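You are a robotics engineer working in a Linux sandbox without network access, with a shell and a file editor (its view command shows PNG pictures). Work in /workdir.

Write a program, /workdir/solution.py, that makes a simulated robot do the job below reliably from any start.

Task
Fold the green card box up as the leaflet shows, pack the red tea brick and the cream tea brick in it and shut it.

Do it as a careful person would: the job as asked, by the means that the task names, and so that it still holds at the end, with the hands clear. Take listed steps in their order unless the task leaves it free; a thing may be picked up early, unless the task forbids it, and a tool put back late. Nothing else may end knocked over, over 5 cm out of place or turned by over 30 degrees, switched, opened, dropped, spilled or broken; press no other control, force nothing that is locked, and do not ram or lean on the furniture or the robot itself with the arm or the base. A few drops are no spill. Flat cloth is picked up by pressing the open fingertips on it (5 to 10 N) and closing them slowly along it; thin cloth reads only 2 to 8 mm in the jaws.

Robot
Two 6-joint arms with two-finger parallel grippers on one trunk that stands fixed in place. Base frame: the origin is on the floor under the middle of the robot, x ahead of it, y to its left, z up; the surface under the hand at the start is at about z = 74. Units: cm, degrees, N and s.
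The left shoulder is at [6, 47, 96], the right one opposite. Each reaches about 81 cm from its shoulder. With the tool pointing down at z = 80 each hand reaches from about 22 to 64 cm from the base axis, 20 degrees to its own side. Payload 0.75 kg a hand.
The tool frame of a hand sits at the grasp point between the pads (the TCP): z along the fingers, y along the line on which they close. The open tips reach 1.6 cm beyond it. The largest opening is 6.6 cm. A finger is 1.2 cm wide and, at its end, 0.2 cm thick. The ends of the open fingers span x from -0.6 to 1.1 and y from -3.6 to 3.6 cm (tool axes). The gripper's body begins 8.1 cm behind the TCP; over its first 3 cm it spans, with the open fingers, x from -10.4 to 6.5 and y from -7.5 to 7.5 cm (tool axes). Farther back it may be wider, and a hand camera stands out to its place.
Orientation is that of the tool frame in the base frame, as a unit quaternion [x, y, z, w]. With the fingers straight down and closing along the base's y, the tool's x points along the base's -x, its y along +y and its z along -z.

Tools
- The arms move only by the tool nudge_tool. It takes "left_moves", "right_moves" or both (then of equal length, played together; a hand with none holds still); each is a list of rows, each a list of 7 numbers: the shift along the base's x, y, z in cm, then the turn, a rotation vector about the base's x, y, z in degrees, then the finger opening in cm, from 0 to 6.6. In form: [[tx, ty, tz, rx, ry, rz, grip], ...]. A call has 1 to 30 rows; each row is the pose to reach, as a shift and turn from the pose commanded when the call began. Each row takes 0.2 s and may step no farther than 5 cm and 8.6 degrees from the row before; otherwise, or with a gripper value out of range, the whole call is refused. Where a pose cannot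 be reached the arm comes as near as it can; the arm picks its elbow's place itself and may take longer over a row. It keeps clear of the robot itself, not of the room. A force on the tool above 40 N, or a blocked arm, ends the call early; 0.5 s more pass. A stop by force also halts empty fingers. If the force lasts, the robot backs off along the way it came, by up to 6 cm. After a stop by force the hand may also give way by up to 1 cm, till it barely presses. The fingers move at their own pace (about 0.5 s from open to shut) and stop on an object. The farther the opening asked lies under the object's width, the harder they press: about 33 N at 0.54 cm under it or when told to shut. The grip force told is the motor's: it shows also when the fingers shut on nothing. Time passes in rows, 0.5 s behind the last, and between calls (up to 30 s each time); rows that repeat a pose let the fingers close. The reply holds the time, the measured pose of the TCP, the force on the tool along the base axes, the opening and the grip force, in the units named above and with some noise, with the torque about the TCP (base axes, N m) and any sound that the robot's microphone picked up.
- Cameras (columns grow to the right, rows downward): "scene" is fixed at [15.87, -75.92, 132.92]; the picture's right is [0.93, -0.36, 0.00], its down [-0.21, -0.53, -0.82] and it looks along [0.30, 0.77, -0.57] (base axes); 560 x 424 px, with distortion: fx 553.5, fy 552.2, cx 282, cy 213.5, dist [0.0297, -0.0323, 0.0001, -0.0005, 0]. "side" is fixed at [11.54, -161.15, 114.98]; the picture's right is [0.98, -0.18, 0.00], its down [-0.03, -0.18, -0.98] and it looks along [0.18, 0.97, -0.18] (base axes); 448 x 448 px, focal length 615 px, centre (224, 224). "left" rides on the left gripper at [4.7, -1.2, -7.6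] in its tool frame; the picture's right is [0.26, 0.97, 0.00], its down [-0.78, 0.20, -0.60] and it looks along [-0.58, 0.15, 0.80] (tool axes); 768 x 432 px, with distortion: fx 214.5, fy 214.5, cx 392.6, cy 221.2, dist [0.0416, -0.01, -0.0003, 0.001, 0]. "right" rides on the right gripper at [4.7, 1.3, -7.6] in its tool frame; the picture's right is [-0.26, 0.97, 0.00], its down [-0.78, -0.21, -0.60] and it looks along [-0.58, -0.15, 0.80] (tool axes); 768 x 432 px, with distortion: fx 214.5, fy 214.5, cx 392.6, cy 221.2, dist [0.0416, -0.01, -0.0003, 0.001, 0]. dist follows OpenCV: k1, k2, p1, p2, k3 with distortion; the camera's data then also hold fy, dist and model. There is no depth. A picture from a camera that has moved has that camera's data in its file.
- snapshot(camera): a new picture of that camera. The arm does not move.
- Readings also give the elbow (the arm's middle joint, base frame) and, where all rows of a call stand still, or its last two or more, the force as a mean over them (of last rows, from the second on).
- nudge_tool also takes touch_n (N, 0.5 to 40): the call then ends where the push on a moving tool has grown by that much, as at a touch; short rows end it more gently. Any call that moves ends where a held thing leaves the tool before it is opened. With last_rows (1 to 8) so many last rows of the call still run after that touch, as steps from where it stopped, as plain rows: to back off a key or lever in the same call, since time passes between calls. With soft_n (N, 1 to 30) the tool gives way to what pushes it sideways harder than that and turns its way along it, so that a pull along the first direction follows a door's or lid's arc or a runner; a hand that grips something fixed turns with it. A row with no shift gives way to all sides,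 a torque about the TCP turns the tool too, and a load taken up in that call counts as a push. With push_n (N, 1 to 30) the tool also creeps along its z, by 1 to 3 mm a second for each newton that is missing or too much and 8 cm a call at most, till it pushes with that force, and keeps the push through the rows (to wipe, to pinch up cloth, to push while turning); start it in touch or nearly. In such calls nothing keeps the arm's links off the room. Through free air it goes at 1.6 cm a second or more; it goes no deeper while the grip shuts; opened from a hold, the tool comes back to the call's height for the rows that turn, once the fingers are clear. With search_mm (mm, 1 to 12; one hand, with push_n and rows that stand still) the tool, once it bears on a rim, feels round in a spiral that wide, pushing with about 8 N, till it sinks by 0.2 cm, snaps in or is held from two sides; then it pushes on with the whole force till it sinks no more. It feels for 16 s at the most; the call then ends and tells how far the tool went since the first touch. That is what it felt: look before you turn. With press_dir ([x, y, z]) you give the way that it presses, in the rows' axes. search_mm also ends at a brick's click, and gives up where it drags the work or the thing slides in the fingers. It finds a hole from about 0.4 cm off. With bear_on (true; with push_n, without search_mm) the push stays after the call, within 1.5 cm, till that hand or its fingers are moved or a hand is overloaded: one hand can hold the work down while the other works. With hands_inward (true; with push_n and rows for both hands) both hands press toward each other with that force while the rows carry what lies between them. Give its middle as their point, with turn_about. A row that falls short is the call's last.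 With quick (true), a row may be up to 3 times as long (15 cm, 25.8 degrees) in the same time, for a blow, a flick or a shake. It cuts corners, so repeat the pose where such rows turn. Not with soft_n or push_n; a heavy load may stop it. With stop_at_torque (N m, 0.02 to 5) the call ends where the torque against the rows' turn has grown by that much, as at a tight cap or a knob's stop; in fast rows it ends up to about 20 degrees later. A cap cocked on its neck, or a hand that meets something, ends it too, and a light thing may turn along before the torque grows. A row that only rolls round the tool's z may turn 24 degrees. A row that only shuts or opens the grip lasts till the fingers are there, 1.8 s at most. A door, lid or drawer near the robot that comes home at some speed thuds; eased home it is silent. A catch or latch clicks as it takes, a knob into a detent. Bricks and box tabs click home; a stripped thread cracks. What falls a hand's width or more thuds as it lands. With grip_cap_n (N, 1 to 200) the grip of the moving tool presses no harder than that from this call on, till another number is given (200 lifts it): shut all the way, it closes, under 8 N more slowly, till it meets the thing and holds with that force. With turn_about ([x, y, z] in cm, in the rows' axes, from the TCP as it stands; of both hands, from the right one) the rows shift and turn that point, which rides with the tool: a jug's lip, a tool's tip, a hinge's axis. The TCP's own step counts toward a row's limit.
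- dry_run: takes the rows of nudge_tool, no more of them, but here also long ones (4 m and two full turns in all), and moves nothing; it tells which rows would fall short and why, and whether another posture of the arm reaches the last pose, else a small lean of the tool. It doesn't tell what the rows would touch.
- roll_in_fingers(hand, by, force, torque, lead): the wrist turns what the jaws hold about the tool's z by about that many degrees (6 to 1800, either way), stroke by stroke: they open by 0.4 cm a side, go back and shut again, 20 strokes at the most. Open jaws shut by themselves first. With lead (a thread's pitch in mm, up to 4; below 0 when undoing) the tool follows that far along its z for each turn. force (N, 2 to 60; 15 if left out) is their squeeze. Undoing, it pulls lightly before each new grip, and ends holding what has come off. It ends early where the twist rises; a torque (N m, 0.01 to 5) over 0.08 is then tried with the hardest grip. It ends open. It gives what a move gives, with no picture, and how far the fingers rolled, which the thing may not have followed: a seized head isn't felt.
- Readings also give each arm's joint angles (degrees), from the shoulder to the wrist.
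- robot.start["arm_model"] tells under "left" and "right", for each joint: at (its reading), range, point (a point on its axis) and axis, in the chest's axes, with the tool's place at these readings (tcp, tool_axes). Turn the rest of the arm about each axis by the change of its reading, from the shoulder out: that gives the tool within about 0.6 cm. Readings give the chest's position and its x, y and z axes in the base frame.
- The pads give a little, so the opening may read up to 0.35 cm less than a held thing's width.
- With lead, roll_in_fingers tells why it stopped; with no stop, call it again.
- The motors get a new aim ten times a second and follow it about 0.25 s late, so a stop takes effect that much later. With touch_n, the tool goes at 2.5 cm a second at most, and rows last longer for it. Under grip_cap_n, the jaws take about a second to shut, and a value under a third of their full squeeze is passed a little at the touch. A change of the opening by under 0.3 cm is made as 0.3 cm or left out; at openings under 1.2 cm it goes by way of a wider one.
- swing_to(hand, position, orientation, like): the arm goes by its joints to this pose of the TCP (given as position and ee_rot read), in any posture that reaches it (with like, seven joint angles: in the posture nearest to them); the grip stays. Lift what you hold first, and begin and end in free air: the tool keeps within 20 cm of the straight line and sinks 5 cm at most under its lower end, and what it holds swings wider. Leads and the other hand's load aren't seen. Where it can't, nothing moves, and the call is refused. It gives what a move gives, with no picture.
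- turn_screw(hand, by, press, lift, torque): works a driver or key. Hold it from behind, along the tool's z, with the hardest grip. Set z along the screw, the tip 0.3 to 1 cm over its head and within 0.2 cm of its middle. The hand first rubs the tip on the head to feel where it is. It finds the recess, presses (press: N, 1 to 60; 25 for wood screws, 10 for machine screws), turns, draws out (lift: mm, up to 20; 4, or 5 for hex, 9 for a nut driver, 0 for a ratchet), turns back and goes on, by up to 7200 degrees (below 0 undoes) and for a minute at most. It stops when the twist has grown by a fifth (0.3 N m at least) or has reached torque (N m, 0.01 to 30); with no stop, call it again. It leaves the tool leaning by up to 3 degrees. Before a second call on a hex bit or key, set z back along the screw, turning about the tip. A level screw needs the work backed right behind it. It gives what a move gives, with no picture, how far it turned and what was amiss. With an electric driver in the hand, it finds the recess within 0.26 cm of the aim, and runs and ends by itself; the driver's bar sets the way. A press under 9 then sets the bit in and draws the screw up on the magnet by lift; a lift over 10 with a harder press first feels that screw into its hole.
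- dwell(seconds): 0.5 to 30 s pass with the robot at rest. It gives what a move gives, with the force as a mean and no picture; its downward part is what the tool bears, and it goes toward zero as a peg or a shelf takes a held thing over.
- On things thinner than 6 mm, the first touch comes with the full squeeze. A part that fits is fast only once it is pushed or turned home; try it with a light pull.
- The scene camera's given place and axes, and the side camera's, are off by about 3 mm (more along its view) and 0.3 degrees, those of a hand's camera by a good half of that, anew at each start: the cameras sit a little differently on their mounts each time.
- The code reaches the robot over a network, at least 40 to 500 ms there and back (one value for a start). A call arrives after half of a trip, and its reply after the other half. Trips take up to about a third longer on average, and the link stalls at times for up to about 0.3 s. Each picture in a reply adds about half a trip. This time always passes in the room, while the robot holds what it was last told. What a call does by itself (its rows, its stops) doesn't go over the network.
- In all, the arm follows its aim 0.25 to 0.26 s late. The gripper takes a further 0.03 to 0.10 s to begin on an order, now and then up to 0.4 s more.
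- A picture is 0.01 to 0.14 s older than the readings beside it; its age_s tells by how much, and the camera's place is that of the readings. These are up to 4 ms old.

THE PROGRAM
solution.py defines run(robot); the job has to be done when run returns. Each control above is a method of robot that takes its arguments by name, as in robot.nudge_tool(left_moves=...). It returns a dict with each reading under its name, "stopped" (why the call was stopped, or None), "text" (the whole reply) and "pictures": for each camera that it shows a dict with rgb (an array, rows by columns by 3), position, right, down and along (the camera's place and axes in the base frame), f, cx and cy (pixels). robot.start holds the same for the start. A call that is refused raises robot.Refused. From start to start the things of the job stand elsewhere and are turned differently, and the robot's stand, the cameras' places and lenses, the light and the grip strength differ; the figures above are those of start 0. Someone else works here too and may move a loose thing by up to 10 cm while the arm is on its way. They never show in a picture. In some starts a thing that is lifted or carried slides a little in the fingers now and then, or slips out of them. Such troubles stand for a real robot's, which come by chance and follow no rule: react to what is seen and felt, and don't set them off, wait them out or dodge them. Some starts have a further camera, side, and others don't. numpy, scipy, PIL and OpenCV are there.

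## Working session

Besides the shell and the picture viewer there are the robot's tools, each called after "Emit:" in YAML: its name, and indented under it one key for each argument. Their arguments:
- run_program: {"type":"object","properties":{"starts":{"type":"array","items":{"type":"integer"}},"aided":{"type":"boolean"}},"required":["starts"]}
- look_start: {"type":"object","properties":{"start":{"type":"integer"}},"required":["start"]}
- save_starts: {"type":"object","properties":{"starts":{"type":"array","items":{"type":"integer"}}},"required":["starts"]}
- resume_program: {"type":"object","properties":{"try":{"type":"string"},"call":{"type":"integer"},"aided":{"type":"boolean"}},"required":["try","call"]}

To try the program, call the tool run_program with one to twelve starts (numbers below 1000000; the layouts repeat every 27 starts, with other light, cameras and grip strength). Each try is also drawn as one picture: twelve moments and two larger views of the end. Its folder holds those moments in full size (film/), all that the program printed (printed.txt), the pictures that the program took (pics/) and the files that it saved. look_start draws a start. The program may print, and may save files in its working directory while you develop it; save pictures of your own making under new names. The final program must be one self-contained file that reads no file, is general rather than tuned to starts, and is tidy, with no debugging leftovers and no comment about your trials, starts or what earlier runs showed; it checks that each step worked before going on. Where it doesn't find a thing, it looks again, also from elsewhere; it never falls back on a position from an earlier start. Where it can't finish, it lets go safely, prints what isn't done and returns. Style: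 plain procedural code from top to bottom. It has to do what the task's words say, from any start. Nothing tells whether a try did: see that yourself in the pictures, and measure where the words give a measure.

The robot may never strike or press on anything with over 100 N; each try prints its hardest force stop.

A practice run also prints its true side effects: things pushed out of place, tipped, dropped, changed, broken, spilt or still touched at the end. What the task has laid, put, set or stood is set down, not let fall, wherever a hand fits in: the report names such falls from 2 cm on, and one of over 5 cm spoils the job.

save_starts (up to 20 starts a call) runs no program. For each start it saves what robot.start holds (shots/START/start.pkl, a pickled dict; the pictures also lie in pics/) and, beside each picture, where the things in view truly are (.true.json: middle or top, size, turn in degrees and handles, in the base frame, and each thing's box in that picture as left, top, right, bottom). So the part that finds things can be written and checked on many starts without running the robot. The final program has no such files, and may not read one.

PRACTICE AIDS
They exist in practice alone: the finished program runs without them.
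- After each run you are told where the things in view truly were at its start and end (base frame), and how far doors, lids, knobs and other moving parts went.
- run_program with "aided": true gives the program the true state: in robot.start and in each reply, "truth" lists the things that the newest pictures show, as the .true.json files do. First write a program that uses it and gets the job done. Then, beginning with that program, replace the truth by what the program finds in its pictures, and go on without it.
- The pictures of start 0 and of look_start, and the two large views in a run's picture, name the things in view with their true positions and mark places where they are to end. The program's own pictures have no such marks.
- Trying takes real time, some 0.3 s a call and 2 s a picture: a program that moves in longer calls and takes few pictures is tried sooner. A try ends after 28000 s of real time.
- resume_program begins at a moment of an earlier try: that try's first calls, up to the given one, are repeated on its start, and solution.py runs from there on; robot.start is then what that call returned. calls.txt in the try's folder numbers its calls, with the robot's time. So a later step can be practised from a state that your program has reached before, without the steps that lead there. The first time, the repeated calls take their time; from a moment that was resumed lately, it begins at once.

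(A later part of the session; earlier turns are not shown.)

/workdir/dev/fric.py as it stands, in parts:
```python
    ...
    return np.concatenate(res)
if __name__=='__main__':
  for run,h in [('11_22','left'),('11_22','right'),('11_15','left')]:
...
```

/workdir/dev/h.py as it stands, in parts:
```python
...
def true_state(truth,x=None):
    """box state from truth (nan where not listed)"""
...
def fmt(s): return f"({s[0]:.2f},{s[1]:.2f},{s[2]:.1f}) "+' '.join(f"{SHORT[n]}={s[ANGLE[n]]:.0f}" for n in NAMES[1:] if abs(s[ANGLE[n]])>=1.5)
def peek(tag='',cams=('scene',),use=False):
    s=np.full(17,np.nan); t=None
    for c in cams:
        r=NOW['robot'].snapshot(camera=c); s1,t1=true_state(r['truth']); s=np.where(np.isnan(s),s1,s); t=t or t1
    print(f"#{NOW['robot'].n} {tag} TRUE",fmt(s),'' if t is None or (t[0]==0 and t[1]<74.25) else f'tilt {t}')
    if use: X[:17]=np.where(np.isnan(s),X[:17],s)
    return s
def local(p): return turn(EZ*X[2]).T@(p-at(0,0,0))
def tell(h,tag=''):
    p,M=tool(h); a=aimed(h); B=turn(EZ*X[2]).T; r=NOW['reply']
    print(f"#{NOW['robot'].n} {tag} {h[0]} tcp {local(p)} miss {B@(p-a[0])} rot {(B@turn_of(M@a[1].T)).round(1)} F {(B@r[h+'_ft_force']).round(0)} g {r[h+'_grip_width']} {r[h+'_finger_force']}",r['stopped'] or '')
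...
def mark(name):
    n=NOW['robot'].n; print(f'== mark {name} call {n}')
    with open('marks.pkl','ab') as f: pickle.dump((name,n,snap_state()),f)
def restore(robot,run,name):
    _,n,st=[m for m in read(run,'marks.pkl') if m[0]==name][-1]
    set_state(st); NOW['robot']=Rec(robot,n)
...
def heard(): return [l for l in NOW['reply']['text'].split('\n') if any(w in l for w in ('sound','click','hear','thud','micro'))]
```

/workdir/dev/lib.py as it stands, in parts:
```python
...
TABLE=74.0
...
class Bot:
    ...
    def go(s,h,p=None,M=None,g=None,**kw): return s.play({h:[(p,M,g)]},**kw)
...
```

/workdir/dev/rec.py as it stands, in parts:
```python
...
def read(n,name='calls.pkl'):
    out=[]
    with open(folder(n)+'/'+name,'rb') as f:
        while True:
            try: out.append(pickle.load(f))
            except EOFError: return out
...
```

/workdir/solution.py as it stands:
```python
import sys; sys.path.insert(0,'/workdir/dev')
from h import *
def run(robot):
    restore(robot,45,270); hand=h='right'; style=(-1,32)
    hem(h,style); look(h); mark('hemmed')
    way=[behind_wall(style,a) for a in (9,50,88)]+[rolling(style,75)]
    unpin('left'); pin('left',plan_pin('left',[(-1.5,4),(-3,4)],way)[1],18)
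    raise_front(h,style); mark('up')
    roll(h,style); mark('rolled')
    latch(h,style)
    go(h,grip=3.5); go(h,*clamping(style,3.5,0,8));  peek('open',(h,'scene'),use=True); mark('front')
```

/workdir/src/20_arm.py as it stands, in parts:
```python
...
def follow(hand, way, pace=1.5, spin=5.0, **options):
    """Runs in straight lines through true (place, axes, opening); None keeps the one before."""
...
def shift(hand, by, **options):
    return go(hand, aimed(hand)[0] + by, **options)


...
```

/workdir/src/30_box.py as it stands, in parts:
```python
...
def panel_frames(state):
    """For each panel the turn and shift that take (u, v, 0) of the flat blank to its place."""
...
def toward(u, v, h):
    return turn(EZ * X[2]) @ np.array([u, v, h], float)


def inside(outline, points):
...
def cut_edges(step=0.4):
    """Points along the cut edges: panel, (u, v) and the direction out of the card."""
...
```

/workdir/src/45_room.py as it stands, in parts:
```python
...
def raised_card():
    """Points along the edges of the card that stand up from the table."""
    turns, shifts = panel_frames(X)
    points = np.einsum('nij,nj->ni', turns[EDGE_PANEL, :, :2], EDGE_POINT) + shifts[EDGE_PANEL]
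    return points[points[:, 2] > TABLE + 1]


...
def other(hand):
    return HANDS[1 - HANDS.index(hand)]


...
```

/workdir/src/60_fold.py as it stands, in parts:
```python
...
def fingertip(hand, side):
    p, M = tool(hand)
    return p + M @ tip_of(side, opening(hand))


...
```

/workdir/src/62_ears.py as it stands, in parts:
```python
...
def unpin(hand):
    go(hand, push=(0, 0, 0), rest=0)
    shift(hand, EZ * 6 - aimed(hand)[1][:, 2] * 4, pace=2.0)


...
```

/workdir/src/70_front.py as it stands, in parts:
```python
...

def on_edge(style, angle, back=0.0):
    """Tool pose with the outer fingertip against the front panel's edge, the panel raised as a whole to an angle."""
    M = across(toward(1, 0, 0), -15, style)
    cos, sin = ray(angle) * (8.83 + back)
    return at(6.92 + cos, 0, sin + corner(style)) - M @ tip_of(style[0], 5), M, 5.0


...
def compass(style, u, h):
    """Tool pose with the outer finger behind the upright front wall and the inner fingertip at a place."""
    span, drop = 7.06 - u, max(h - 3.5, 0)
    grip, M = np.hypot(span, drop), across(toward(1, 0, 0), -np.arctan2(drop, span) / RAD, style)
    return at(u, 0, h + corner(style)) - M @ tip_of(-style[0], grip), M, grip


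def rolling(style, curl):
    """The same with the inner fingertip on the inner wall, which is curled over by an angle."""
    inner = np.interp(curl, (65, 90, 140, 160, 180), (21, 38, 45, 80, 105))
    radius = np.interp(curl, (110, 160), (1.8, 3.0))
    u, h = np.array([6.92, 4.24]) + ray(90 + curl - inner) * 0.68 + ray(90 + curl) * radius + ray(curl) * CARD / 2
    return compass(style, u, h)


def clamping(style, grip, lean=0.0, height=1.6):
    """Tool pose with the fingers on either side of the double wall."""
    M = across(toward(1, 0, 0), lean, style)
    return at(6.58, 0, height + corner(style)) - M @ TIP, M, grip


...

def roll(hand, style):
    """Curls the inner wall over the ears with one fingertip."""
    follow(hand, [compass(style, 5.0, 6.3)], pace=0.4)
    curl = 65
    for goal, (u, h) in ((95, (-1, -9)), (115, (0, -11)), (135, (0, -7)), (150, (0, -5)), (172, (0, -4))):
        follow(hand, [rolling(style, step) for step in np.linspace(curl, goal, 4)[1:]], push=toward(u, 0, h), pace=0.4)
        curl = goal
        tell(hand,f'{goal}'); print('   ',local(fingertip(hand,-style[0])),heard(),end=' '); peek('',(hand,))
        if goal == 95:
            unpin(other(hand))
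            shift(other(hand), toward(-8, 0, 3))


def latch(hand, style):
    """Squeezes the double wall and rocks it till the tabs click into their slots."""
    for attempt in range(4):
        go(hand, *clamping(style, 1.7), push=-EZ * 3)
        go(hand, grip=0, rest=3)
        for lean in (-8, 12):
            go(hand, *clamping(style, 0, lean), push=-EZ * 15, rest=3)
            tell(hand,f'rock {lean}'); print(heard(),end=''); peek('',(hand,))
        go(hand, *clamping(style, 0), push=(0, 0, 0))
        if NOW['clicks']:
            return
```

```bash
cd /workdir && for r in 045 046 047 048; do echo == $r; grep -v "^== " runs/${r}_start20/printed.txt | cut -c1-135 | sed 's/s+=.*//' | head -22; done; cat runs/049_start20/solution.py
```

```text
== 045
#274 (55, 8, 7) r tcp [11.81 -0.81  6.96] miss [ 0.88 -0.18 -0.82] rot [-0.7  0.2 -0.6] F [4. 3. 4.] g 0.2 33.3 
#275  TRUE (42.07,11.04,-54.4) front=42 top=14 inner=14 
#276 (55, 14, 12) r tcp [10.42 -0.83  7.69] miss [ 0.29 -0.2  -0.31] rot [-0.6  0.  -0.2] F [10. -4. 11.] g 0.2 32.9 
#277  TRUE (42.07,11.04,-54.4) front=53 top=15 inner=14 
#278 (52, 30, 11) r tcp [ 9.22 -0.82  7.96] miss [-0.11 -0.2  -0.  ] rot [-0.2  0.4  0.1] F [ 9. -3. 14.] g 0.2 33.2 
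#279  TRUE (42.04,11.04,-54.5) front=58 top=23 inner=13 
#280 (40, 58, 11) r tcp [ 8.36 -0.83  7.41] miss [-0.32 -0.21  0.25] rot [0.  0.4 0.6] F [ 9. -3. 11.] g 0.2 32.9 
#281  TRUE (42.04,11.04,-54.5) front=50 top=49 inner=12 
#282 (20, 55, 30) r tcp [10.13 -1.05  4.93] miss [ 0.19 -0.43 -1.06] rot [-1.2  0.1 -0.3] F [-0. 10.  3.] g 0.2 33.3 
#283  TRUE (41.92,10.96,-55.2) front=7 top=87 inner=11 
#284 (0, 48, 68) r tcp [ 9.39 -1.09  4.14] miss [-0.36 -0.47 -0.03] rot [-0.5  0.5 -0.2] F [-2. -9. 17.] g 0.2 33.3 
#285  TRUE (41.90,10.92,-55.5) top=103 inner=13 
#289 look TRUE (41.95,10.93,-55.0) front=10 top=54 inner=3 
== 046
#281 (22, 36, 4) r tcp [13.13 -0.83  5.28] miss [ 0.21 -0.2  -0.43] rot [-0.3 -0.1 -0.3] F [0. 4. 3.] g 0.2 32.7 
#282  TRUE (42.02,11.00,-54.7) front=17 top=37 inner=9 
#283 (0, 40, 14) r tcp [14.05 -0.79  3.65] miss [ 0.2  -0.17 -0.1 ] rot [-0.1  0.  -0.5] F [-5. -2. 14.] g 0.23 32.3 
#284  TRUE (42.00,10.98,-54.9) top=35 inner=16 
#285 (0, 42, 45) r tcp [12.32 -0.87  4.31] miss [ 0.59 -0.25 -0.2 ] rot [-0.7  0.7 -1.3] F [-6. -5. 12.] g 0.27 33.2 
#286  TRUE (42.02,10.98,-54.8) top=34 inner=47 
#287 (0, 44, 78) r tcp [ 9.95 -0.8   3.84] miss [ 0.52 -0.18 -0.09] rot [-0.6  1.2 -1.5] F [-5. -6. 15.] g 0.2 33.4 
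#288  TRUE (42.02,10.98,-54.8) top=28 inner=89 
#292 look TRUE (42.02,10.98,-54.8) front=9 top=24 inner=47 
#303 87 r tcp [ 5.3  -0.56  6.24] miss [ 0.11  0.07 -0.22] rot [-0.   0.1 -0.2] F [ 6. -4. -0.] g 6.59 0.7 
#304  TRUE (41.98,10.94,-55.2) front=87 top=22 inner=46 
#305 over r tcp [ 6.16 -0.62  7.2 ] miss [-0.17  0.   -0.15] rot [ 0.1 -0.5  0.2] F [3. 2. 2.] g 6.59 0.9 
#306  TRUE (41.88,11.00,-55.8) front=91 top=21 inner=45 
#307 over r tcp [ 6.79 -0.61  6.59] miss [-0.2   0.02  0.19] rot [ 0.3  0.4 -0.1] F [ 3. -1.  3.] g 4.06 0.1 
#308  TRUE (41.74,11.04,-56.2) front=91 top=21 inner=45 
#309 90 r tcp [ 6.43 -0.7   5.74] miss [ 0.17 -0.08 -0.25] rot [-0.5  0.4 -0.4] F [ 1. -3.  6.] g 3.47 1.1 
    [ 4.15 -0.07  4.99] [] #310  TRUE (41.74,11.04,-56.2) front=88 top=18 inner=72 
#314 115 r tcp [ 5.55 -0.64  5.75] miss [ 0.01 -0.01  0.24] rot [-0.2  0.2 -0.4] F [ 4. -9. 13.] g 3.2 0.0 
    [ 3.87 -0.    4.18] [] #315  TRUE (41.74,11.14,-56.2) front=92 top=25 inner=79 
#316 140 r tcp [ 5.43 -0.39  5.09] miss [-0.2   0.23  0.9 ] rot [ 0.9  0.5 -0.7] F [ 1. -4. 14.] g 2.89 1.0 
    [3.98 0.27 3.45] [] #317  TRUE (41.84,11.24,-56.2) front=91 top=28 inner=92 
#318 160 r tcp [ 5.61 -0.08  4.78] miss [-0.4   0.54  1.62] rot [ 1.7  0.9 -0.6] F [ 2. -2. 15.] g 2.22 13.6 
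== 047
#323  TRUE (41.92,11.52,-54.8) front=91 top=43 inner=124 
#324 open r tcp [ 6.7  -0.85  4.41] miss [ 0.12 -0.23 -0.51] rot [-0.7 -0.1 -0.5] F [ 1. -2. -0.] g 1.79 1.3 
#325  TRUE (41.60,10.92,-54.7) front=89 top=38 inner=113 
#326 down r tcp [ 6.46 -0.6   3.72] miss [-0.12  0.03  0.2 ] rot [ 0.3  0.1 -0.6] F [ 1. -3.  6.] g 2.18 1.7 
#327  TRUE (41.66,11.02,-54.4) front=89 top=39 inner=112 
#328 squeeze r tcp [ 6.64 -0.47  3.64] miss [0.06 0.15 0.11] rot [ 0.2  0.1 -0.6] F [1. 0. 4.] g 0.86 24.1 
[]
#329  TRUE (41.52,11.38,-54.2) front=91 top=55 inner=122 
#330 push r tcp [ 6.69 -0.46  3.59] miss [0.11 0.17 0.36] rot [ 0.3  0.1 -0.6] F [ 1. -1. 18.] g 0.82 21.7 
[]
#331  TRUE (41.50,11.42,-54.4) front=91 top=59 inner=120 
#332 shear r tcp [ 6.53 -0.44  3.49] miss [0.24 0.18 0.29] rot [ 0.4  1.  -1.6] F [ 4. -5. 21.] g 0.97 27.3 
[]
#333  TRUE (41.50,11.42,-54.4) front=91 top=60 inner=119 
#337 open TRUE (41.92,10.90,-54.1) front=86 top=43 inner=100 
== 048
#329  TRUE (41.52,11.38,-54.2) front=91 top=55 inner=122 
#330 light r tcp [ 6.77 -0.14  3.6 ] miss [0.07 0.14 0.07] rot [ 0.2  0.1 -0.6] F [ 1. -1.  5.] g 0.82 21.9 
#331  TRUE (41.50,11.42,-54.4) front=91 top=58 inner=121 
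(np.float64(-0.792514687284035), 4, 36, 0)
#335 !! ended early: stopped in row 5 (left hand): the force on the tool passed its limit at 40 N (the readings are from after the stop
#336 6 l tcp [6.45 4.75 8.54] miss [0.62 0.91 2.39] rot [-0.7 -3.   2.2] F [-9.  2. 29.] g 0.0 0.1 
[]#337  TRUE (43.50,9.72,-54.4) front=90 top=61 inner=118 
#338 14 l tcp [6.31 4.73 8.41] miss [0.48 0.88 2.34] rot [-1.1 -2.9  2.7] F [-6.  1. 32.] g 0.0 0.0 
[]#339  TRUE (43.50,9.72,-54.4) front=90 top=62 inner=118 
#340 !! ended early: stopped in row 3 (left hand): the force on the tool passed its limit at 41 N (the readings are from after the stop
#340 22 l tcp [6.24 4.65 8.3 ] miss [0. 0. 0.] rot [0. 0. 0.] F [-1.  0.  2.] g 0.0 0.1 stopped in row 3 (left hand): the force on the 
[]#341  TRUE (43.50,9.68,-54.4) front=91 top=62 inner=117 
#342 !! ended early: stopped in row 5 (left hand): the force on the tool passed its limit at 43 N (the readings are from after the stop
#342 30 l tcp [5.9  4.45 7.45] miss [0. 0. 0.] rot [0. 0. 0.] F [ 2. -0.  1.] g 0.0 0.1 stopped in row 5 (left hand): the force on the 
[]#343  TRUE (43.54,9.46,-53.4) front=91 top=63 inner=116 
#344 squeeze r tcp [9.37 0.46 3.02] miss [ 2.67  0.74 -0.5 ] rot [-0.  -4.2  1.2] F [-1.  3. -1.] g 0.86 32.8 
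[]#345  TRUE (43.54,9.48,-53.2) front=91 top=62 inner=117 
#348  TRUE (43.54,9.50,-53.1) front=91 top=62 inner=118 
#351 open TRUE (44.02,8.80,-53.0) front=84 top=38 inner=99 
import sys; sys.path.insert(0,'/workdir/dev')
from h import *
def clamp(style,h,grip,lean=0):
    M=across(toward(1,0,0),lean,style)
    return at(6.58,0,h+corner(style))-M@TIP,M,grip
def rolling(style, curl):
    inner, radius = np.interp(curl, (75, 120, 160, 180), (30, 55, 75, 90)), np.interp(curl, (90, 160), (2.3, 3.5))
    u, h = np.array([6.92, 4.24]) + ray(90 + curl - inner) * 0.68 + ray(90 + curl) * radius + ray(curl) * CARD / 2
    return compass(style, u, h)
def run(robot):
    restore(robot,45,282); hand=h='right'; style=(-1,32)
    last=(20,55,30)
    for a,F,d in (((3,52,5),8,110),((0,56,14),13,138),((0,58,36),13,140),((0,58,58),13,140)):
        c,s=ray(d)
        follow(hand, [on_inner_wall(style, b, 0) for b in np.linspace(last, a, 6)[1:]], push=toward(-c*F,0,-s*F), spin=6, rest=1); last=a
        tell(h,f'{a}'); peek('',(h,))
    back=np.array([8,46,30])
    follow(hand, [on_inner_wall(style, angles, 0) for angles in np.linspace(last, back, 7)[1:]], push=(0, 0, 0), spin=7)
    go(hand, grip=2.4)
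    go(hand, *on_inner_wall(style, back, 2.4, 4)); look(h); mark('hemmed')
    if X[ANGLE['inner']]<15: return
    way=[behind_wall(style,a) for a in (9,50,88)]+[rolling(style,75)]
    unpin('left'); pin('left',plan_pin('left',[(-1.5,4),(-3,4)],way)[1],18)
    raise_front(h,style); tell(h,'over'); peek('',(h,)); mark('up')
    follow(h,[compass(style,4.4,6.4)],pace=0.4); tell(h,'over'); peek('',(h,))
    last=75
    for a,F in ((95,(-1,-6)),(115,(0,-8)),(135,(0,-8)),(150,(0,-8)),(162,(0,-7)),(175,(0,-6))):
        follow(h,[rolling(style,b) for b in np.linspace(last,a,4)[1:]],push=toward(F[0],0,F[1]),pace=0.4); last=a
        tell(h,f'{a}'); print('   ',local(fingertip(h,-style[0])),heard(),end=' '); peek('',(h,))
        if a==95: unpin('left'); shift('left',toward(-8,0,3)); mark('free')
    mark('rolled')
    go(h,grip=0,push=(0,0,-5),rest=3); tell(h,'squeeze'); print(heard()); peek('',(h,))
    go(h,grip=3.5);  peek('open',(h,'scene'),use=True); mark('front')
```

```bash
cd /workdir && python - <<'E'
p='src/70_front.py'; s=open(p).read()
i=s.index('HEM = '); j=s.index('def on_edge')
s=s[:i]+'''HEM = (((55, 8, 7), (-3, -7)), ((55, 14, 12), (-9, -12)), ((52, 30, 11), (-10, -12)), ((40, 58, 11), (-10, -10)),
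       ((10, 88, 11), (-7, -3)), ((3, 52, 5), (3, -8)), ((0, 56, 14), (11, -8)), ((0, 58, 36), (12, -8)),
       ((0, 60, 60), (12, -8)), ((8, 46, 25), (0, 0)))


'''+s[j:]
open(p,'w').write(s)
E
```

```text
(no output)
```

Emit:
resume_program:
  try: "runs/045_start20"
  call: 270
  aided: true

```text
start 20: the program ran to its end; ended at 611 s after 85 calls; force stops 0; side effects: none; picture: runs/052_start20/film.png
truly, at the start (base frame, cm): green card box middle [40.9, 8.6, 74.1], turned 14.0 degrees; tea brick middle [40.4, -22.4, 74.8], turned -54.0 degrees; green card box inside top [40.9, 8.8, 74.3], turned 14.0 degrees; tea brick middle [54.5, -25.3, 74.8], turned -113.0 degrees; green card box inner wall middle [44.2, -4.7, 74.1], turned to 0.0 degrees (shut 90.0, open 0.0); green card box left side middle [31.5, 6.4, 74.1], turned to 0.0 degrees (shut 90.0, open 0.0); green card box left front ear middle [33.7, -2.5, 74.1], turned to -0.0 degrees (shut 90.0, open 0.0); green card box wall top middle [43.6, -2.4, 74.1], turned to -0.0 degrees (shut 90.0, open 0.0); green card box left back ear middle [29.4, 15.0, 74.1], turned to 0.0 degrees (shut 90.0, open 0.0); green card box front wall middle [43.1, -0.1, 74.1], turned to -0.0 degrees (shut 90.0, open 0.0); green card box back wall middle [38.8, 17.4, 74.1], turned to -0.0 degrees (shut 90.0, open 0.0); green card box left lid wing middle [28.3, 23.8, 74.1], turned to 0.0 degrees (shut 90.0, open 0.0); green card box right front ear middle [52.5, 2.1, 74.1], turned to -0.0 degrees (shut 90.0, open 0.0); green card box lid middle [36.8, 25.6, 74.1], turned to 0.0 degrees (shut 90.0, open 0.0); green card box right side middle [50.4, 10.9, 74.1], turned to 0.0 degrees (shut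 90.0, open 0.0); green card box right back ear middle [48.3, 19.6, 74.1], turned to 0.0 degrees (shut 90.0, open 0.0)
truly, at the end (base frame, cm): green card box middle [39.7, 16.8, 74.2], turned 27.0 degrees; tea brick middle [40.4, -22.4, 74.8], turned -54.0 degrees; green card box inside top [39.7, 17.0, 74.3], turned 27.0 degrees; tea brick middle [54.5, -25.3, 74.8], turned -113.0 degrees; green card box inner wall middle [43.8, 8.7, 79.2], turned to 26.1 degrees (shut 90.0, open 0.0); green card box wall top middle [44.2, 7.8, 77.1], turned to 53.1 degrees (shut 90.0, open 0.0); green card box front wall middle [43.5, 9.2, 75.5], turned to 40.0 degrees (shut 90.0, open 0.0); green card box right front ear middle [48.0, 12.8, 76.6], turned to 73.5 degrees (shut 90.0, open 0.0); green card box right back ear middle [41.8, 25.7, 76.6], turned to 77.3 degrees (shut 90.0, open 0.0); green card box left back ear middle [31.5, 20.6, 76.5], turned to 78.1 degrees (shut 90.0, open 0.0); green card box back wall middle [35.7, 24.8, 74.2], turned to -0.2 degrees (shut 90.0, open 0.0); green card box right side middle [46.9, 20.4, 76.2], turned to 79.1 degrees (shut 90.0, open 0.0); green card box left side middle [32.6, 13.2, 76.2], turned to 81.4 degrees (shut 90.0, open 0.0); green card box lid middle [31.9, 32.4, 74.2], turned to 0.1 degrees (shut 90.0, open 0.0); green card box right lid wing middle [39.6, 36.5, 74.2], turned to 0.7 degrees (shut 90.0, open 0.0); green card box left lid wing middle [24.0, 28.7, 74.2], turned to 0.1 degrees (shut 90.0, open 0.0)
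truly, parts that move: green card box inner wall turns from 90 (shut) to 0 (open) degrees: 0 at the start, 0 to 52 on the way, 26.1 at the end; green card box left side turns from 90 (shut) to 0 (open) degrees: 0 at the start, 0 to 89.7 on the way, 81.4 at the end; green card box left front ear turns from 90 (shut) to 0 (open) degrees: -0 at the start, -0 to 103.2 on the way, 78.7 at the end; green card box wall top turns from 90 (shut) to 0 (open) degrees: -0 at the start, -0 to 94.1 on the way, 53.1 at the end; green card box left back ear turns from 90 (shut) to 0 (open) degrees: 0 at the start, 0 to 78.5 on the way, 78.1 at the end; green card box front wall turns from 90 (shut) to 0 (open) degrees: -0 at the start, -0.1 to 93.3 on the way, 40 at the end; green card box back wall turns from 90 (shut) to 0 (open) degrees: -0 at the start, -0.6 to -0 on the way, -0.2 at the end; green card box left lid wing turns from 90 (shut) to 0 (open) degrees: 0 at the start, 0 to 0.1 on the way, 0.1 at the end
 miss [-0.3   0.5   1.42] rot [ 1.6  0.3 -0.9] F [ 1. -5. 16.] g 2.61 0.1 
    [4.15 0.57 4.34] [] #319  TRUE (42.36,11.60,-55.9) front=92 top=53 inner=45 s+=84 fe+=107 be+=78 s-=83 fe-=100 be-=78 
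#320 150 r tcp [5.33 0.07 5.82] miss [-0.58  0.7   1.95] rot [ 2.3  0.5 -0.7] F [ 0. -4. 15.] g 2.38 2.4 
    [4.13 0.77 4.2 ] [] #321  TRUE (42.50,11.78,-55.5) front=91 top=55 inner=47 s+=85 fe+=106 be+=78 s-=84 fe-=100 be-=78 
#322 172 r tcp [5.67 0.19 5.75] miss [-0.71  0.81  2.38] rot [ 2.7  0.3 -0.2] F [-1. -1. 13.] g 1.52 7.1 
    [4.91 0.89 4.12] [] #323  TRUE (42.50,11.88,-55.5) front=91 top=67 inner=46 s+=86 fe+=95 be+=78 s-=86 fe-=96 be-=78 
== mark rolled call 323
#326 rock -8 r tcp [6.22 0.32 5.91] miss [-0.59  0.94  2.4 ] rot [ 2.6  0.4 -0.5] F [-2.  3. 21.] g 0.0 24.1 
[]#327  TRUE (42.48,12.06,-55.2) front=86 top=92 inner=24 s+=89 fe+=89 be+=78 s-=89 fe-=89 be-=78 
#328 rock 12 r tcp [5.64 0.32 5.86] miss [-0.6   0.94  2.37] rot [ 3.3  0.8 -0.3] F [ 2. -2. 23.] g 0.0 24.0 
[]#329  TRUE (42.48,12.06,-55.2) front=86 top=94 inner=23 s+=89 fe+=89 be+=78 s-=89 fe-=89 be-=78 
#333 rock -8 r tcp [6.42 0.45 5.95] miss [-0.4   1.08  2.44] rot [ 2.8  0.4 -0.3] F [-2.  4. 22.] g 0.0 25.9 
[]#334  TRUE (42.48,12.18,-55.3) front=83 top=90 inner=21 s+=89 fe+=89 be+=78 s-=89 fe-=89 be-=78 
#335 rock 12 r tcp [5.99 0.42 5.91] miss [-0.25  1.05  2.42] rot [ 3.5  0.4 -0.6] F [ 2. -3. 21.] g 0.0 26.0 
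[]#336  TRUE (42.48,12.16,-55.2) front=82 top=92 inner=19 s+=90 fe+=89 be+=78 s-=90 fe-=89 be-=78 tilt (1, 74.3)
#340 rock -8 r tcp [ 8.25 -1.3   1.59] miss [ 1.44 -0.67 -1.92] rot [-2.5 -1.6 -1.8] F [ 1. -1.  6.] g 0.0 26.0 
[]#341  TRUE (40.88,14.90,-63.5) front=49 top=53 inner=20 s+=80 fe+=79 be+=77 s-=82 fe-=80 be-=78 
#342 rock 12 r tcp [ 7.69 -1.28  1.58] miss [ 1.45 -0.65 -1.91] rot [-1.8 -0.8 -2.4] F [ 5. -7.  8.] g 0.0 25.5 
[]#343  TRUE (40.38,15.18,-62.8) front=43 top=69 inner=30 s+=80 fe+=76 be+=77 s-=82 fe-=79 be-=78 
#347 rock -8 r tcp [ 6.81 -1.66  1.59] miss [-0.   -1.04 -1.92] rot [-2.3 -1.1 -0.4] F [-1.  6.  4.] g 0.0 26.1 
[]#348  TRUE (40.02,15.90,-63.5) front=44 top=53 inner=26 s+=80 fe+=76 be+=77 s-=82 fe-=79 be-=78 
#349 rock 12 r tcp [ 6.31 -1.7   1.55] miss [ 0.08 -1.08 -1.94] rot [-1.7 -0.7 -1.3] F [ 3. -8.  8.] g 0.0 25.4 
[]#350  TRUE (39.80,16.40,-63.4) front=39 top=65 inner=28 s+=80 fe+=73 be+=77 s-=82 fe-=79 be-=78 
#355 open TRUE (39.72,16.80,-63.5) front=40 top=53 inner=26 s+=79 fe+=74 be+=77 s-=81 fe-=79 be-=78 
== mark front call 355
```

```bash
cd /workdir && cut -c1-170 runs/052_start20/printed.txt | head -21; python dev/show.py 52 right 308 312 317 319 -s 1.3 -c 2 -r 150,40,620,330
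```

```text
#275 (55, 8, 7) TRUE (42.01,11.03,-54.9) front=41 top=14 inner=14 s+=72 fe+=72 be+=78 fe-=79 be-=78 
#277 (55, 14, 12) TRUE (42.01,11.03,-54.9) front=51 top=16 inner=14 s+=72 fe+=73 be+=78 fe-=79 be-=78 
#279 (52, 30, 11) TRUE (42.02,11.02,-54.8) front=56 top=24 inner=14 s+=72 fe+=76 be+=78 s-=79 fe-=80 be-=78 
#281 (40, 58, 11) TRUE (42.02,11.02,-54.8) front=49 top=51 inner=10 s+=72 fe+=72 be+=78 s-=78 fe-=79 be-=78 
#283 (10, 88, 11) TRUE (42.02,11.04,-54.6) front=20 top=84 inner=8 s+=72 fe+=72 be+=78 s-=78 fe-=79 be-=78 
#285 (3, 52, 5) TRUE (42.01,10.98,-54.8) top=52 inner=7 s+=72 fe+=72 be+=78 fe-=79 be-=78 
#287 (0, 56, 14) TRUE (42.01,10.98,-54.8) top=52 inner=14 s+=72 fe+=72 be+=78 fe-=79 be-=78 
#289 (0, 58, 36) TRUE (42.09,10.95,-54.6) top=67 inner=20 s+=72 fe+=72 be+=78 fe-=79 be-=78 
#291 (0, 60, 60) TRUE (42.10,10.92,-54.4) top=65 inner=52 s+=72 fe+=72 be+=78 s-=78 fe-=79 be-=78 
#293 (8, 46, 25) TRUE (42.09,10.87,-54.6) front=7 top=48 inner=25 s+=72 fe+=72 be+=78 fe-=79 be-=78 
#296 look TRUE (42.09,10.87,-54.6) front=9 top=45 inner=25 s+=72 fe+=72 be+=78 fe-=79 be-=78 
== mark hemmed call 296
#307 87 r tcp [ 5.35 -0.44  6.42] miss [ 0.17  0.19 -0.04] rot [-0.1 -0.  -0.6] F [ 6. -6.  1.] g 6.59 0.0 
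#308  TRUE (42.04,10.88,-54.9) front=84 top=41 inner=24 s+=72 fe+=94 be+=78 s-=77 fe-=88 be-=78 
== mark up call 309
#311 95 r tcp [ 6.3  -0.84  5.9 ] miss [-0.17 -0.22  0.06] rot [-0.8  0.1 -0.3] F [  4. -12.  15.] g 2.69 1.8 
    [ 4.41 -0.22  4.91] [] #312  TRUE (41.84,10.98,-56.0) front=92 top=37 inner=48 s+=77 fe+=104 be+=78 s-=78 fe-=99 be-=78 
#316 115 r tcp [ 5.77 -0.56  6.  ] miss [-0.15  0.06  0.46] rot [ 0.5  0.1 -0.7] F [ 3. -8. 16.] g 2.65 0.2 
    [4.3  0.09 4.48] [] #317  TRUE (42.06,11.24,-56.2) front=92 top=50 inner=44 s+=82 fe+=106 be+=78 s-=82 fe-=100 be-=78 
#318 135 r tcp [ 5.45 -0.12  5.98] miss [-0.3   0.5   1.42] rot [ 1.6  0.3 -0.9] F [ 1. -5. 16.] g 2.61 0.1 
    [4.15 0.57 4.34] [] #319  TRUE (42.36,11.60,-55.9) front=92 top=53 inner=45 s+=84 fe+=107 be+=78 s-=83 fe-=100 be-=78 
[308, 312, 317, 319]
```

View /workdir/v.png

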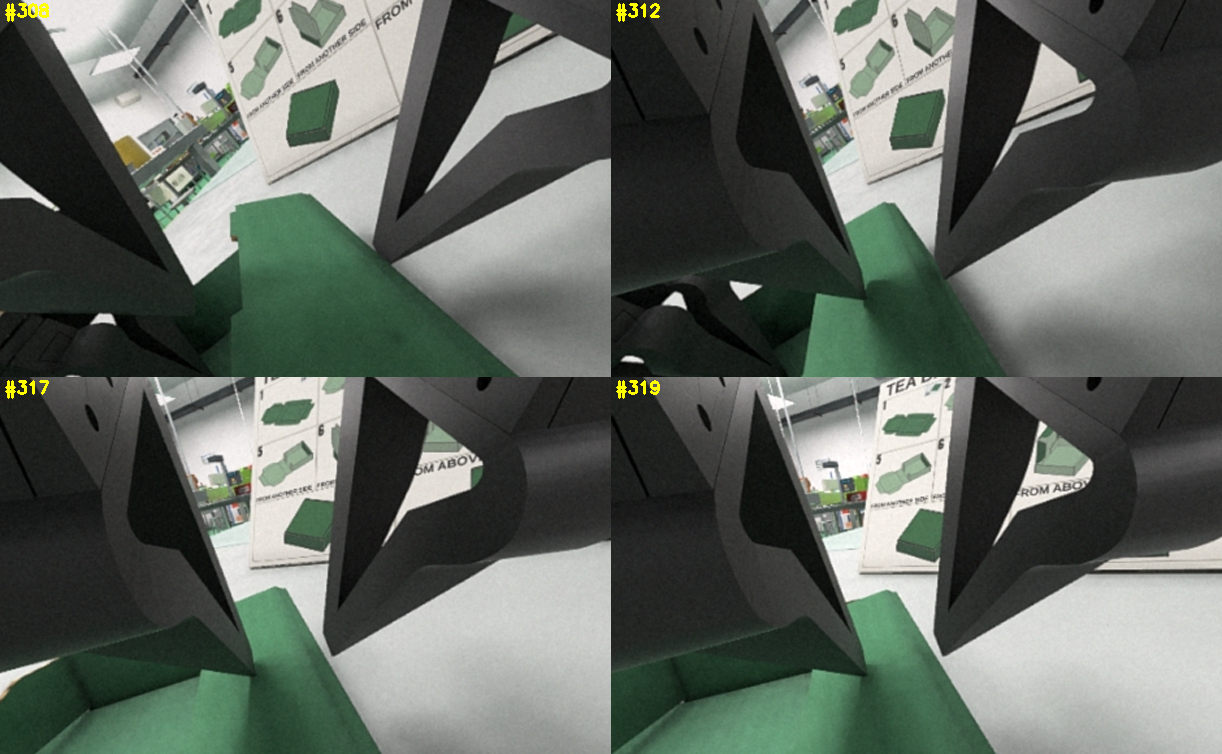

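```bash
cd /workdir && cat > dev/contacts.py <<'E'
import sys; sys.path.insert(0,'/workdir/dev')
from h import *
def contacts(s,lim=0.12):
    s=s.copy(); s[:3]=0
    T,S=panel_frames(s); out=[]
    P=np.einsum('nij,nj->ni',T[E[0],:,:2],E[1])+S[E[0]]
    for k,n in enumerate(NAMES):
        L=(P-S[k])@T[k]; ins=inside(PANELS[n][3],L[:,:2])
        for j,m in enumerate(NAMES):
            if j==k or PANELS[m][0]==n or PANELS[n][0]==m: continue
            i=np.where(ins&(E[0]==j))[0]
            if len(i):
                gap=np.abs(L[i,2])-CARD/2-CARD/2*abs(T[j][:,2]@T[k][:,2]); b=gap.argmin()
                if gap[b]<lim: out.append(f"{m}>{n} gap {gap[b]:.2f} at {(P[i[b]]-[0,0,TABLE]).round(2)}")
    return out
E=cut_edges(0.1)
if __name__=='__main__':
    L=read(sys.argv[1]); s=np.zeros(17)
    for n,x in enumerate(L):
        if x[0]=='snapshot':
            t=true_state(x[2]['truth'])[0]; s=np.where(np.isnan(t),s,t)
            if str(n) in sys.argv[2:]: print(n,fmt(s)); print('   '+'\n   '.join(c for c in contacts(s) if 'at [' in c))
E
python dev/contacts.py 52 312 319; python dev/contacts.py 49 316 318;  python dev/contacts.py 50 350
```

```text
312 (41.84,10.98,-56.0) front=92 top=37 inner=48 s+=77 fe+=104 be+=78 s-=78 fe-=99 be-=78
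   front ear+>front gap 0.08 at [6.56 7.68 0.49]
   front ear->front gap 0.06 at [ 6.44 -7.64  4.17]
   front ear+>top gap 0.12 at [6.34 7.61 4.19]
   front ear->top gap 0.02 at [ 6.14 -5.69  4.59]
   front ear+>inner gap -0.10 at [5.69 5.13 4.75]
   front ear->inner gap -0.10 at [ 6.03 -5.01  4.73]
   front>front ear+ gap 0.07 at [6.89 7.7  0.8 ]
   front>front ear- gap 0.04 at [ 6.77 -7.7   4.08]
319 (42.36,11.60,-55.9) front=92 top=53 inner=45 s+=84 fe+=107 be+=78 s-=83 fe-=100 be-=78
   front ear+>front gap 0.09 at [6.56 7.64 0.49]
   front ear->front gap 0.06 at [ 6.47 -7.62  4.12]
   front ear+>top gap 0.09 at [6.44 7.66 4.11]
   front ear->top gap 0.06 at [ 6.47 -7.62  4.12]
   front ear+>inner gap -0.08 at [5.55 4.68 4.44]
   front ear->inner gap -0.09 at [ 5.92 -4.67  4.51]
   front>front ear+ gap 0.06 at [6.88 7.7  1.42]
   front>front ear- gap 0.04 at [ 6.8  -7.7   4.08]
316 (41.90,11.08,-55.5) front=91 top=59 inner=41 s+=85 fe+=106 be+=78 s-=84 fe-=99 be-=78
   front ear+>front gap 0.09 at [6.56 7.63 0.49]
   front ear->front gap 0.06 at [ 6.5  -7.62  4.11]
   front ear+>top gap 0.09 at [6.47 7.64 4.1 ]
   front ear->top gap 0.03 at [ 6.12 -5.25  4.36]
   front ear+>inner gap -0.08 at [5.58 4.55 4.35]
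   front ear->inner gap -0.08 at [ 6.01 -4.55  4.44]
   front>front ear+ gap 0.06 at [6.88 7.7  1.93]
   front>front ear- gap 0.05 at [ 6.83 -7.7   4.08]
318 (41.82,10.86,-56.0) front=90 top=97 inner=42 s+=90 fe+=93 be+=78 s-=90 fe-=93 be-=78
   front ear+>front gap 0.05 at [6.57 7.58 4.08]
   front ear->front gap 0.06 at [ 6.57 -7.57  4.08]
   front ear+>top gap -0.04 at [6.4  4.05 4.07]
   front ear->top gap -0.04 at [ 6.55 -7.27  4.08]
   front ear+>inner gap 0.00 at [6.39 3.87 3.99]
   front ear->inner gap -0.00 at [ 6.38 -3.87  3.98]
350 (41.90,11.06,-54.5) front=89 top=79 inner=100 s+=88 fe+=90 be+=74 s-=89 fe-=90 be-=78
   inner>base gap -0.10 at [6.16 5.85 0.18]
   front ear+>front gap 0.04 at [6.62 2.23 0.63]
   front ear->front gap 0.04 at [ 6.62 -2.23  0.62]
   front ear+>top gap -0.03 at [6.6  4.18 4.18]
   front ear->top gap -0.03 at [ 6.6  -4.17  4.17]
   base>inner gap -0.03 at [6.27 5.75 0.14]
   front ear+>inner gap 0.02 at [6.57 7.3  4.1 ]
   front ear->inner gap 0.02 at [ 6.57 -7.29  4.09]
   front>front ear+ gap 0.10 at [6.94 7.7  1.93]
   inner>front ear+ gap 0.02 at [6.29 7.33 4.02]
   front>front ear- gap 0.10 at [ 6.94 -7.7   2.13]
   inner>front ear- gap 0.02 at [ 6.29 -7.33  4.02]
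```

```bash
cd /workdir && python - <<'E'
p='src/70_front.py'; s=open(p).read()
i=s.index('def rolling'); j=s.index('def clamping')
s=s[:i]+'''def rolling(style, curl):
    """The same with the inner fingertip on the inner wall, which is curled over by an angle."""
    inner = np.interp(curl, (65, 90, 140, 160, 180), (21, 42, 48, 80, 105))
    u, h = np.array([6.92, 4.24]) + ray(90 + curl - inner) * 0.68 + ray(90 + curl) * 3.0 + ray(curl) * CARD / 2
    return compass(style, u, h)


'''+s[j:]
i=s.index('def roll('); j=s.index('def latch')
s=s[:i]+'''def roll(hand, style):
    """Curls the inner wall over the ears with one fingertip."""
    follow(hand, [compass(style, 3.8, 7.0)], pace=0.4)
    curl = 65
    for goal, (u, h) in ((95, (-1, -6)), (115, (0, -10)), (130, (0, -8)), (150, (0, -4)), (172, (0, -3))):
        follow(hand, [rolling(style, step) for step in np.linspace(curl, goal, 4)[1:]], push=toward(u, 0, h), pace=0.4)
        curl = goal
        tell(hand,f'{goal}'); print('   ',local(fingertip(hand,-style[0])),heard(),end=' '); peek('',(hand,))
        for force in (13, 17, 21):
            if goal == 130 and fingertip(hand, -style[0])[2] > TABLE + 3.3:
                go(hand, push=-EZ * force)
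                tell(hand,f'{force}'); peek('',(hand,))
        if goal == 95:
            unpin(other(hand))
            shift(other(hand), toward(-8, 0, 3))


'''+s[j:]
open(p,'w').write(s)
E
cat > solution.py <<'E'
import sys; sys.path.insert(0,'/workdir/dev')
from h import *
def run(robot):
    restore(robot,52,309); hand=h='right'; style=(-1,32)
    roll(h,style); mark('rolled')
    latch(h,style)
    go(h,grip=3.5); go(h,*clamping(style,3.5,0,8));  peek('open',(h,'scene'),use=True); mark('front')
E
```

```text
(no output)
```

Emit:
resume_program:
  try: "runs/052_start20"
  call: 309
  aided: true

```text
start 20: the program ran to its end; ended at 615 s after 52 calls; force stops 0; side effects: none; picture: runs/053_start20/film.png
truly, at the start (base frame, cm): green card box middle [40.9, 8.6, 74.1], turned 14.0 degrees; tea brick middle [40.4, -22.4, 74.8], turned -54.0 degrees; green card box inside top [40.9, 8.8, 74.3], turned 14.0 degrees; tea brick middle [54.5, -25.3, 74.8], turned -113.0 degrees; green card box inner wall middle [44.2, -4.7, 74.1], turned to 0.0 degrees (shut 90.0, open 0.0); green card box left side middle [31.5, 6.4, 74.1], turned to 0.0 degrees (shut 90.0, open 0.0); green card box left front ear middle [33.7, -2.5, 74.1], turned to -0.0 degrees (shut 90.0, open 0.0); green card box wall top middle [43.6, -2.4, 74.1], turned to -0.0 degrees (shut 90.0, open 0.0); green card box left back ear middle [29.4, 15.0, 74.1], turned to 0.0 degrees (shut 90.0, open 0.0); green card box front wall middle [43.1, -0.1, 74.1], turned to -0.0 degrees (shut 90.0, open 0.0); green card box back wall middle [38.8, 17.4, 74.1], turned to -0.0 degrees (shut 90.0, open 0.0); green card box left lid wing middle [28.3, 23.8, 74.1], turned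 to 0.0 degrees (shut 90.0, open 0.0); green card box right front ear middle [52.5, 2.1, 74.1], turned to -0.0 degrees (shut 90.0, open 0.0); green card box lid middle [36.8, 25.6, 74.1], turned to 0.0 degrees (shut 90.0, open 0.0); green card box right side middle [50.4, 10.9, 74.1], turned to 0.0 degrees (shut 90.0, open 0.0); green card box right back ear middle [48.3, 19.6, 74.1], turned to 0.0 degrees (shut 90.0, open 0.0)
truly, at the end (base frame, cm): green card box middle [38.7, 16.7, 74.2], turned 33.0 degrees; tea brick middle [40.4, -22.4, 74.8], turned -54.0 degrees; green card box inside top [38.6, 16.9, 74.3], turned 33.0 degrees; tea brick middle [54.5, -25.3, 74.8], turned -113.0 degrees; green card box inner wall middle [43.7, 9.2, 79.2], turned to 28.1 degrees (shut 90.0, open 0.0); green card box wall top middle [44.3, 8.4, 77.1], turned to 51.9 degrees (shut 90.0, open 0.0); green card box front wall middle [43.4, 9.7, 75.5], turned to 39.8 degrees (shut 90.0, open 0.0); green card box right front ear middle [47.5, 13.7, 76.7], turned to 72.4 degrees (shut 90.0, open 0.0); green card box right back ear middle [39.7, 25.9, 76.6], turned to 77.4 degrees (shut 90.0, open 0.0); green card box left back ear middle [30.1, 19.5, 76.5], turned to 78.2 degrees (shut 90.0, open 0.0); green card box right side middle [45.5, 21.2, 76.2], turned to 78.2 degrees (shut 90.0, open 0.0); green card box back wall middle [33.8, 24.2, 74.2], turned to -0.1 degrees (shut 90.0, open 0.0); green card box left side middle [32.1, 12.4, 76.2], turned to 81.4 degrees (shut 90.0, open 0.0); green card box lid middle [29.1, 31.3, 74.2], turned to 0.1 degrees (shut 90.0, open 0.0); green card box right lid wing middle [36.3, 36.3, 74.2], turned to 0.1 degrees (shut 90.0, open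 0.0); green card box left lid wing middle [21.7, 26.7, 74.2], turned to 0.1 degrees (shut 90.0, open 0.0)
truly, parts that move: green card box inner wall turns from 90 (shut) to 0 (open) degrees: 0 at the start, 0 to 53.3 on the way, 28.1 at the end; green card box left side turns from 90 (shut) to 0 (open) degrees: 0 at the start, 0 to 89.2 on the way, 81.4 at the end; green card box left front ear turns from 90 (shut) to 0 (open) degrees: -0 at the start, -0 to 99.4 on the way, 78.8 at the end; green card box wall top turns from 90 (shut) to 0 (open) degrees: -0 at the start, -0 to 93.5 on the way, 51.9 at the end; green card box left back ear turns from 90 (shut) to 0 (open) degrees: 0 at the start, 0 to 78.5 on the way, 78.2 at the end; green card box front wall turns from 90 (shut) to 0 (open) degrees: -0 at the start, -0.1 to 92.1 on the way, 39.8 at the end; green card box back wall turns from 90 (shut) to 0 (open) degrees: -0 at the start, -0.2 to -0 on the way, -0.1 at the end; green card box left lid wing turns from 90 (shut) to 0 (open) degrees: 0 at the start, 0 to 0.1 on the way, 0.1 at the end
8 
#324 21 r tcp [ 5.08 -0.27  5.74] miss [-0.38  0.36  1.32] rot [ 1.5 -0.  -0.6] F [-2. -2. 29.] g 3.31 3.7 
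#325  TRUE (42.14,11.30,-55.0) front=91 top=54 inner=46 s+=84 fe+=106 be+=78 s-=83 fe-=99 be-=78 
#326 150 r tcp [5.34 0.01 5.75] miss [-0.5   0.64  2.06] rot [ 2.1  0.1 -0.8] F [-1. -1. 11.] g 2.54 2.5 
    [4.08 0.72 4.11] [] #327  TRUE (42.20,11.48,-54.9) front=90 top=61 inner=43 s+=85 fe+=94 be+=78 s-=84 fe-=96 be-=78 
#328 172 r tcp [5.67 0.13 5.73] miss [-0.72  0.75  2.36] rot [ 2.6  0.3 -0.4] F [-1.  0. 13.] g 1.6 6.1 
    [4.86 0.83 4.1 ] [] #329  TRUE (42.18,11.62,-54.8) front=91 top=67 inner=45 s+=86 fe+=96 be+=78 s-=86 fe-=96 be-=78 
== mark rolled call 329
#332 rock -8 r tcp [6.26 0.38 5.92] miss [-0.55  1.    2.41] rot [ 2.5  0.5 -0.4] F [-1.  2. 21.] g 0.0 25.5 
[]#333  TRUE (42.18,11.78,-54.8) front=89 top=87 inner=27 s+=89 fe+=93 be+=78 s-=89 fe-=93 be-=78 
#334 rock 12 r tcp [5.88 0.35 5.86] miss [-0.36  0.98  2.37] rot [ 3.4  0.6 -0.3] F [ 4. -3. 22.] g 0.0 25.5 
[]#335  TRUE (42.18,11.78,-54.8) front=86 top=94 inner=26 s+=89 fe+=89 be+=78 s-=89 fe-=89 be-=78 
#339 rock -8 r tcp [ 7.23 -1.46  1.57] miss [ 0.42 -0.83 -1.94] rot [-2.5 -1.3 -1.1] F [-2.  4.  5.] g 0.0 26.0 
[]#340  TRUE (39.80,15.00,-56.7) front=46 top=52 inner=22 s+=80 fe+=77 be+=77 s-=81 fe-=79 be-=78 
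#341 rock 12 r tcp [ 6.75 -1.5   1.56] miss [ 0.52 -0.88 -1.93] rot [-2.  -0.5 -1.8] F [ 2. -5.  6.] g 0.0 26.1 
[]#342  TRUE (38.90,16.20,-56.7) front=37 top=64 inner=30 s+=80 fe+=73 be+=77 s-=81 fe-=79 be-=78 
#346 rock -8 r tcp [ 6.74 -1.5   1.59] miss [-0.07 -0.87 -1.92] rot [-2.1 -1.  -0.3] F [-2.  2.  5.] g 0.0 25.3 
[]#347  TRUE (38.90,16.20,-56.7) front=40 top=52 inner=28 s+=79 fe+=73 be+=77 s-=81 fe-=79 be-=78 
#348 rock 12 r tcp [ 6.24 -1.58  1.57] miss [ 0.01 -0.95 -1.92] rot [-1.5 -0.4 -1.5] F [ 2. -6.  6.] g 0.0 25.6 
[]#349  TRUE (38.70,16.70,-56.7) front=35 top=61 inner=29 s+=79 fe+=72 be+=77 s-=81 fe-=79 be-=78 
#353 rock -8 r tcp [ 6.74 -1.61  1.56] miss [-0.07 -0.99 -1.95] rot [-2.2 -1.2 -0.6] F [-2.  5.  7.] g 0.0 26.1 
[]#354  TRUE (38.70,16.72,-56.6) front=40 top=52 inner=28 s+=78 fe+=73 be+=77 s-=81 fe-=79 be-=78 
#355 rock 12 r tcp [ 6.21 -1.64  1.59] miss [-0.02 -1.01 -1.9 ] rot [-1.5 -0.5 -1.2] F [ 2. -5.  6.] g 0.0 26.0 
[]#356  TRUE (38.70,16.72,-56.6) front=38 top=60 inner=30 s+=78 fe+=72 be+=77 s-=81 fe-=79 be-=78 
#361 open TRUE (38.70,16.74,-56.5) front=40 top=52 inner=28 s+=78 fe+=72 be+=77 s-=81 fe-=79 be-=78 
== mark front call 361
```

```bash
cd /workdir && cut -c1-170 runs/053_start20/printed.txt | head -12; python dev/show.py 53 right 319 325 -s 1.3 -c 2 -r 150,40,620,330; cp v.png v1.png; ls runs/053_start20/film
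```

```text
#311 95 r tcp [ 5.65 -0.7   6.02] miss [-0.02 -0.08  0.14] rot [ 0.1 -0.3 -0.7] F [ 3. -8.  9.] g 3.78 0.4 
    [ 3.4  -0.05  4.92] [] #312  TRUE (41.90,10.92,-55.5) front=92 top=37 inner=49 s+=78 fe+=104 be+=78 s-=78 fe-=98 be-=78 
#316 115 r tcp [ 5.02 -0.48  5.86] miss [-0.26  0.14  0.6 ] rot [ 0.7  0.3 -0.7] F [ 3. -8. 15.] g 3.47 0.0 
    [3.29 0.18 4.21] [] #317  TRUE (42.02,11.14,-55.2) front=92 top=45 inner=53 s+=82 fe+=106 be+=78 s-=81 fe-=99 be-=78 
#318 130 r tcp [ 5.   -0.29  5.74] miss [-0.46  0.34  1.32] rot [ 1.3  0.  -0.6] F [ 1. -8. 18.] g 3.35 6.1 
    [3.33 0.4  4.1 ] [] #319  TRUE (42.14,11.30,-55.0) front=92 top=48 inner=53 s+=83 fe+=105 be+=78 s-=82 fe-=98 be-=78 
#320 13 r tcp [ 5.03 -0.29  5.73] miss [-0.43  0.34  1.31] rot [ 1.3 -0.1 -0.6] F [-0. -4. 20.] g 3.31 5.3 
#321  TRUE (42.14,11.30,-55.0) front=91 top=50 inner=50 s+=84 fe+=106 be+=78 s-=82 fe-=99 be-=78 
#322 17 r tcp [ 5.06 -0.28  5.73] miss [-0.4   0.34  1.31] rot [ 1.3 -0.1 -0.6] F [ 0. -2. 25.] g 3.31 4.2 
#323  TRUE (42.14,11.30,-55.0) front=91 top=52 inner=48 s+=84 fe+=106 be+=78 s-=83 fe-=99 be-=78 
#324 21 r tcp [ 5.08 -0.27  5.74] miss [-0.38  0.36  1.32] rot [ 1.5 -0.  -0.6] F [-2. -2. 29.] g 3.31 3.7 
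#325  TRUE (42.14,11.30,-55.0) front=91 top=54 inner=46 s+=84 fe+=106 be+=78 s-=83 fe-=99 be-=78 
[319, 325]
00_490s.png
01_517s.png
02_517s.png
03_545s.png
04_545s.png
05_575s.png
06_575s.png
07_606s.png
08_606s.png
09_615s.png
10_615s.png
11_615s.png
```

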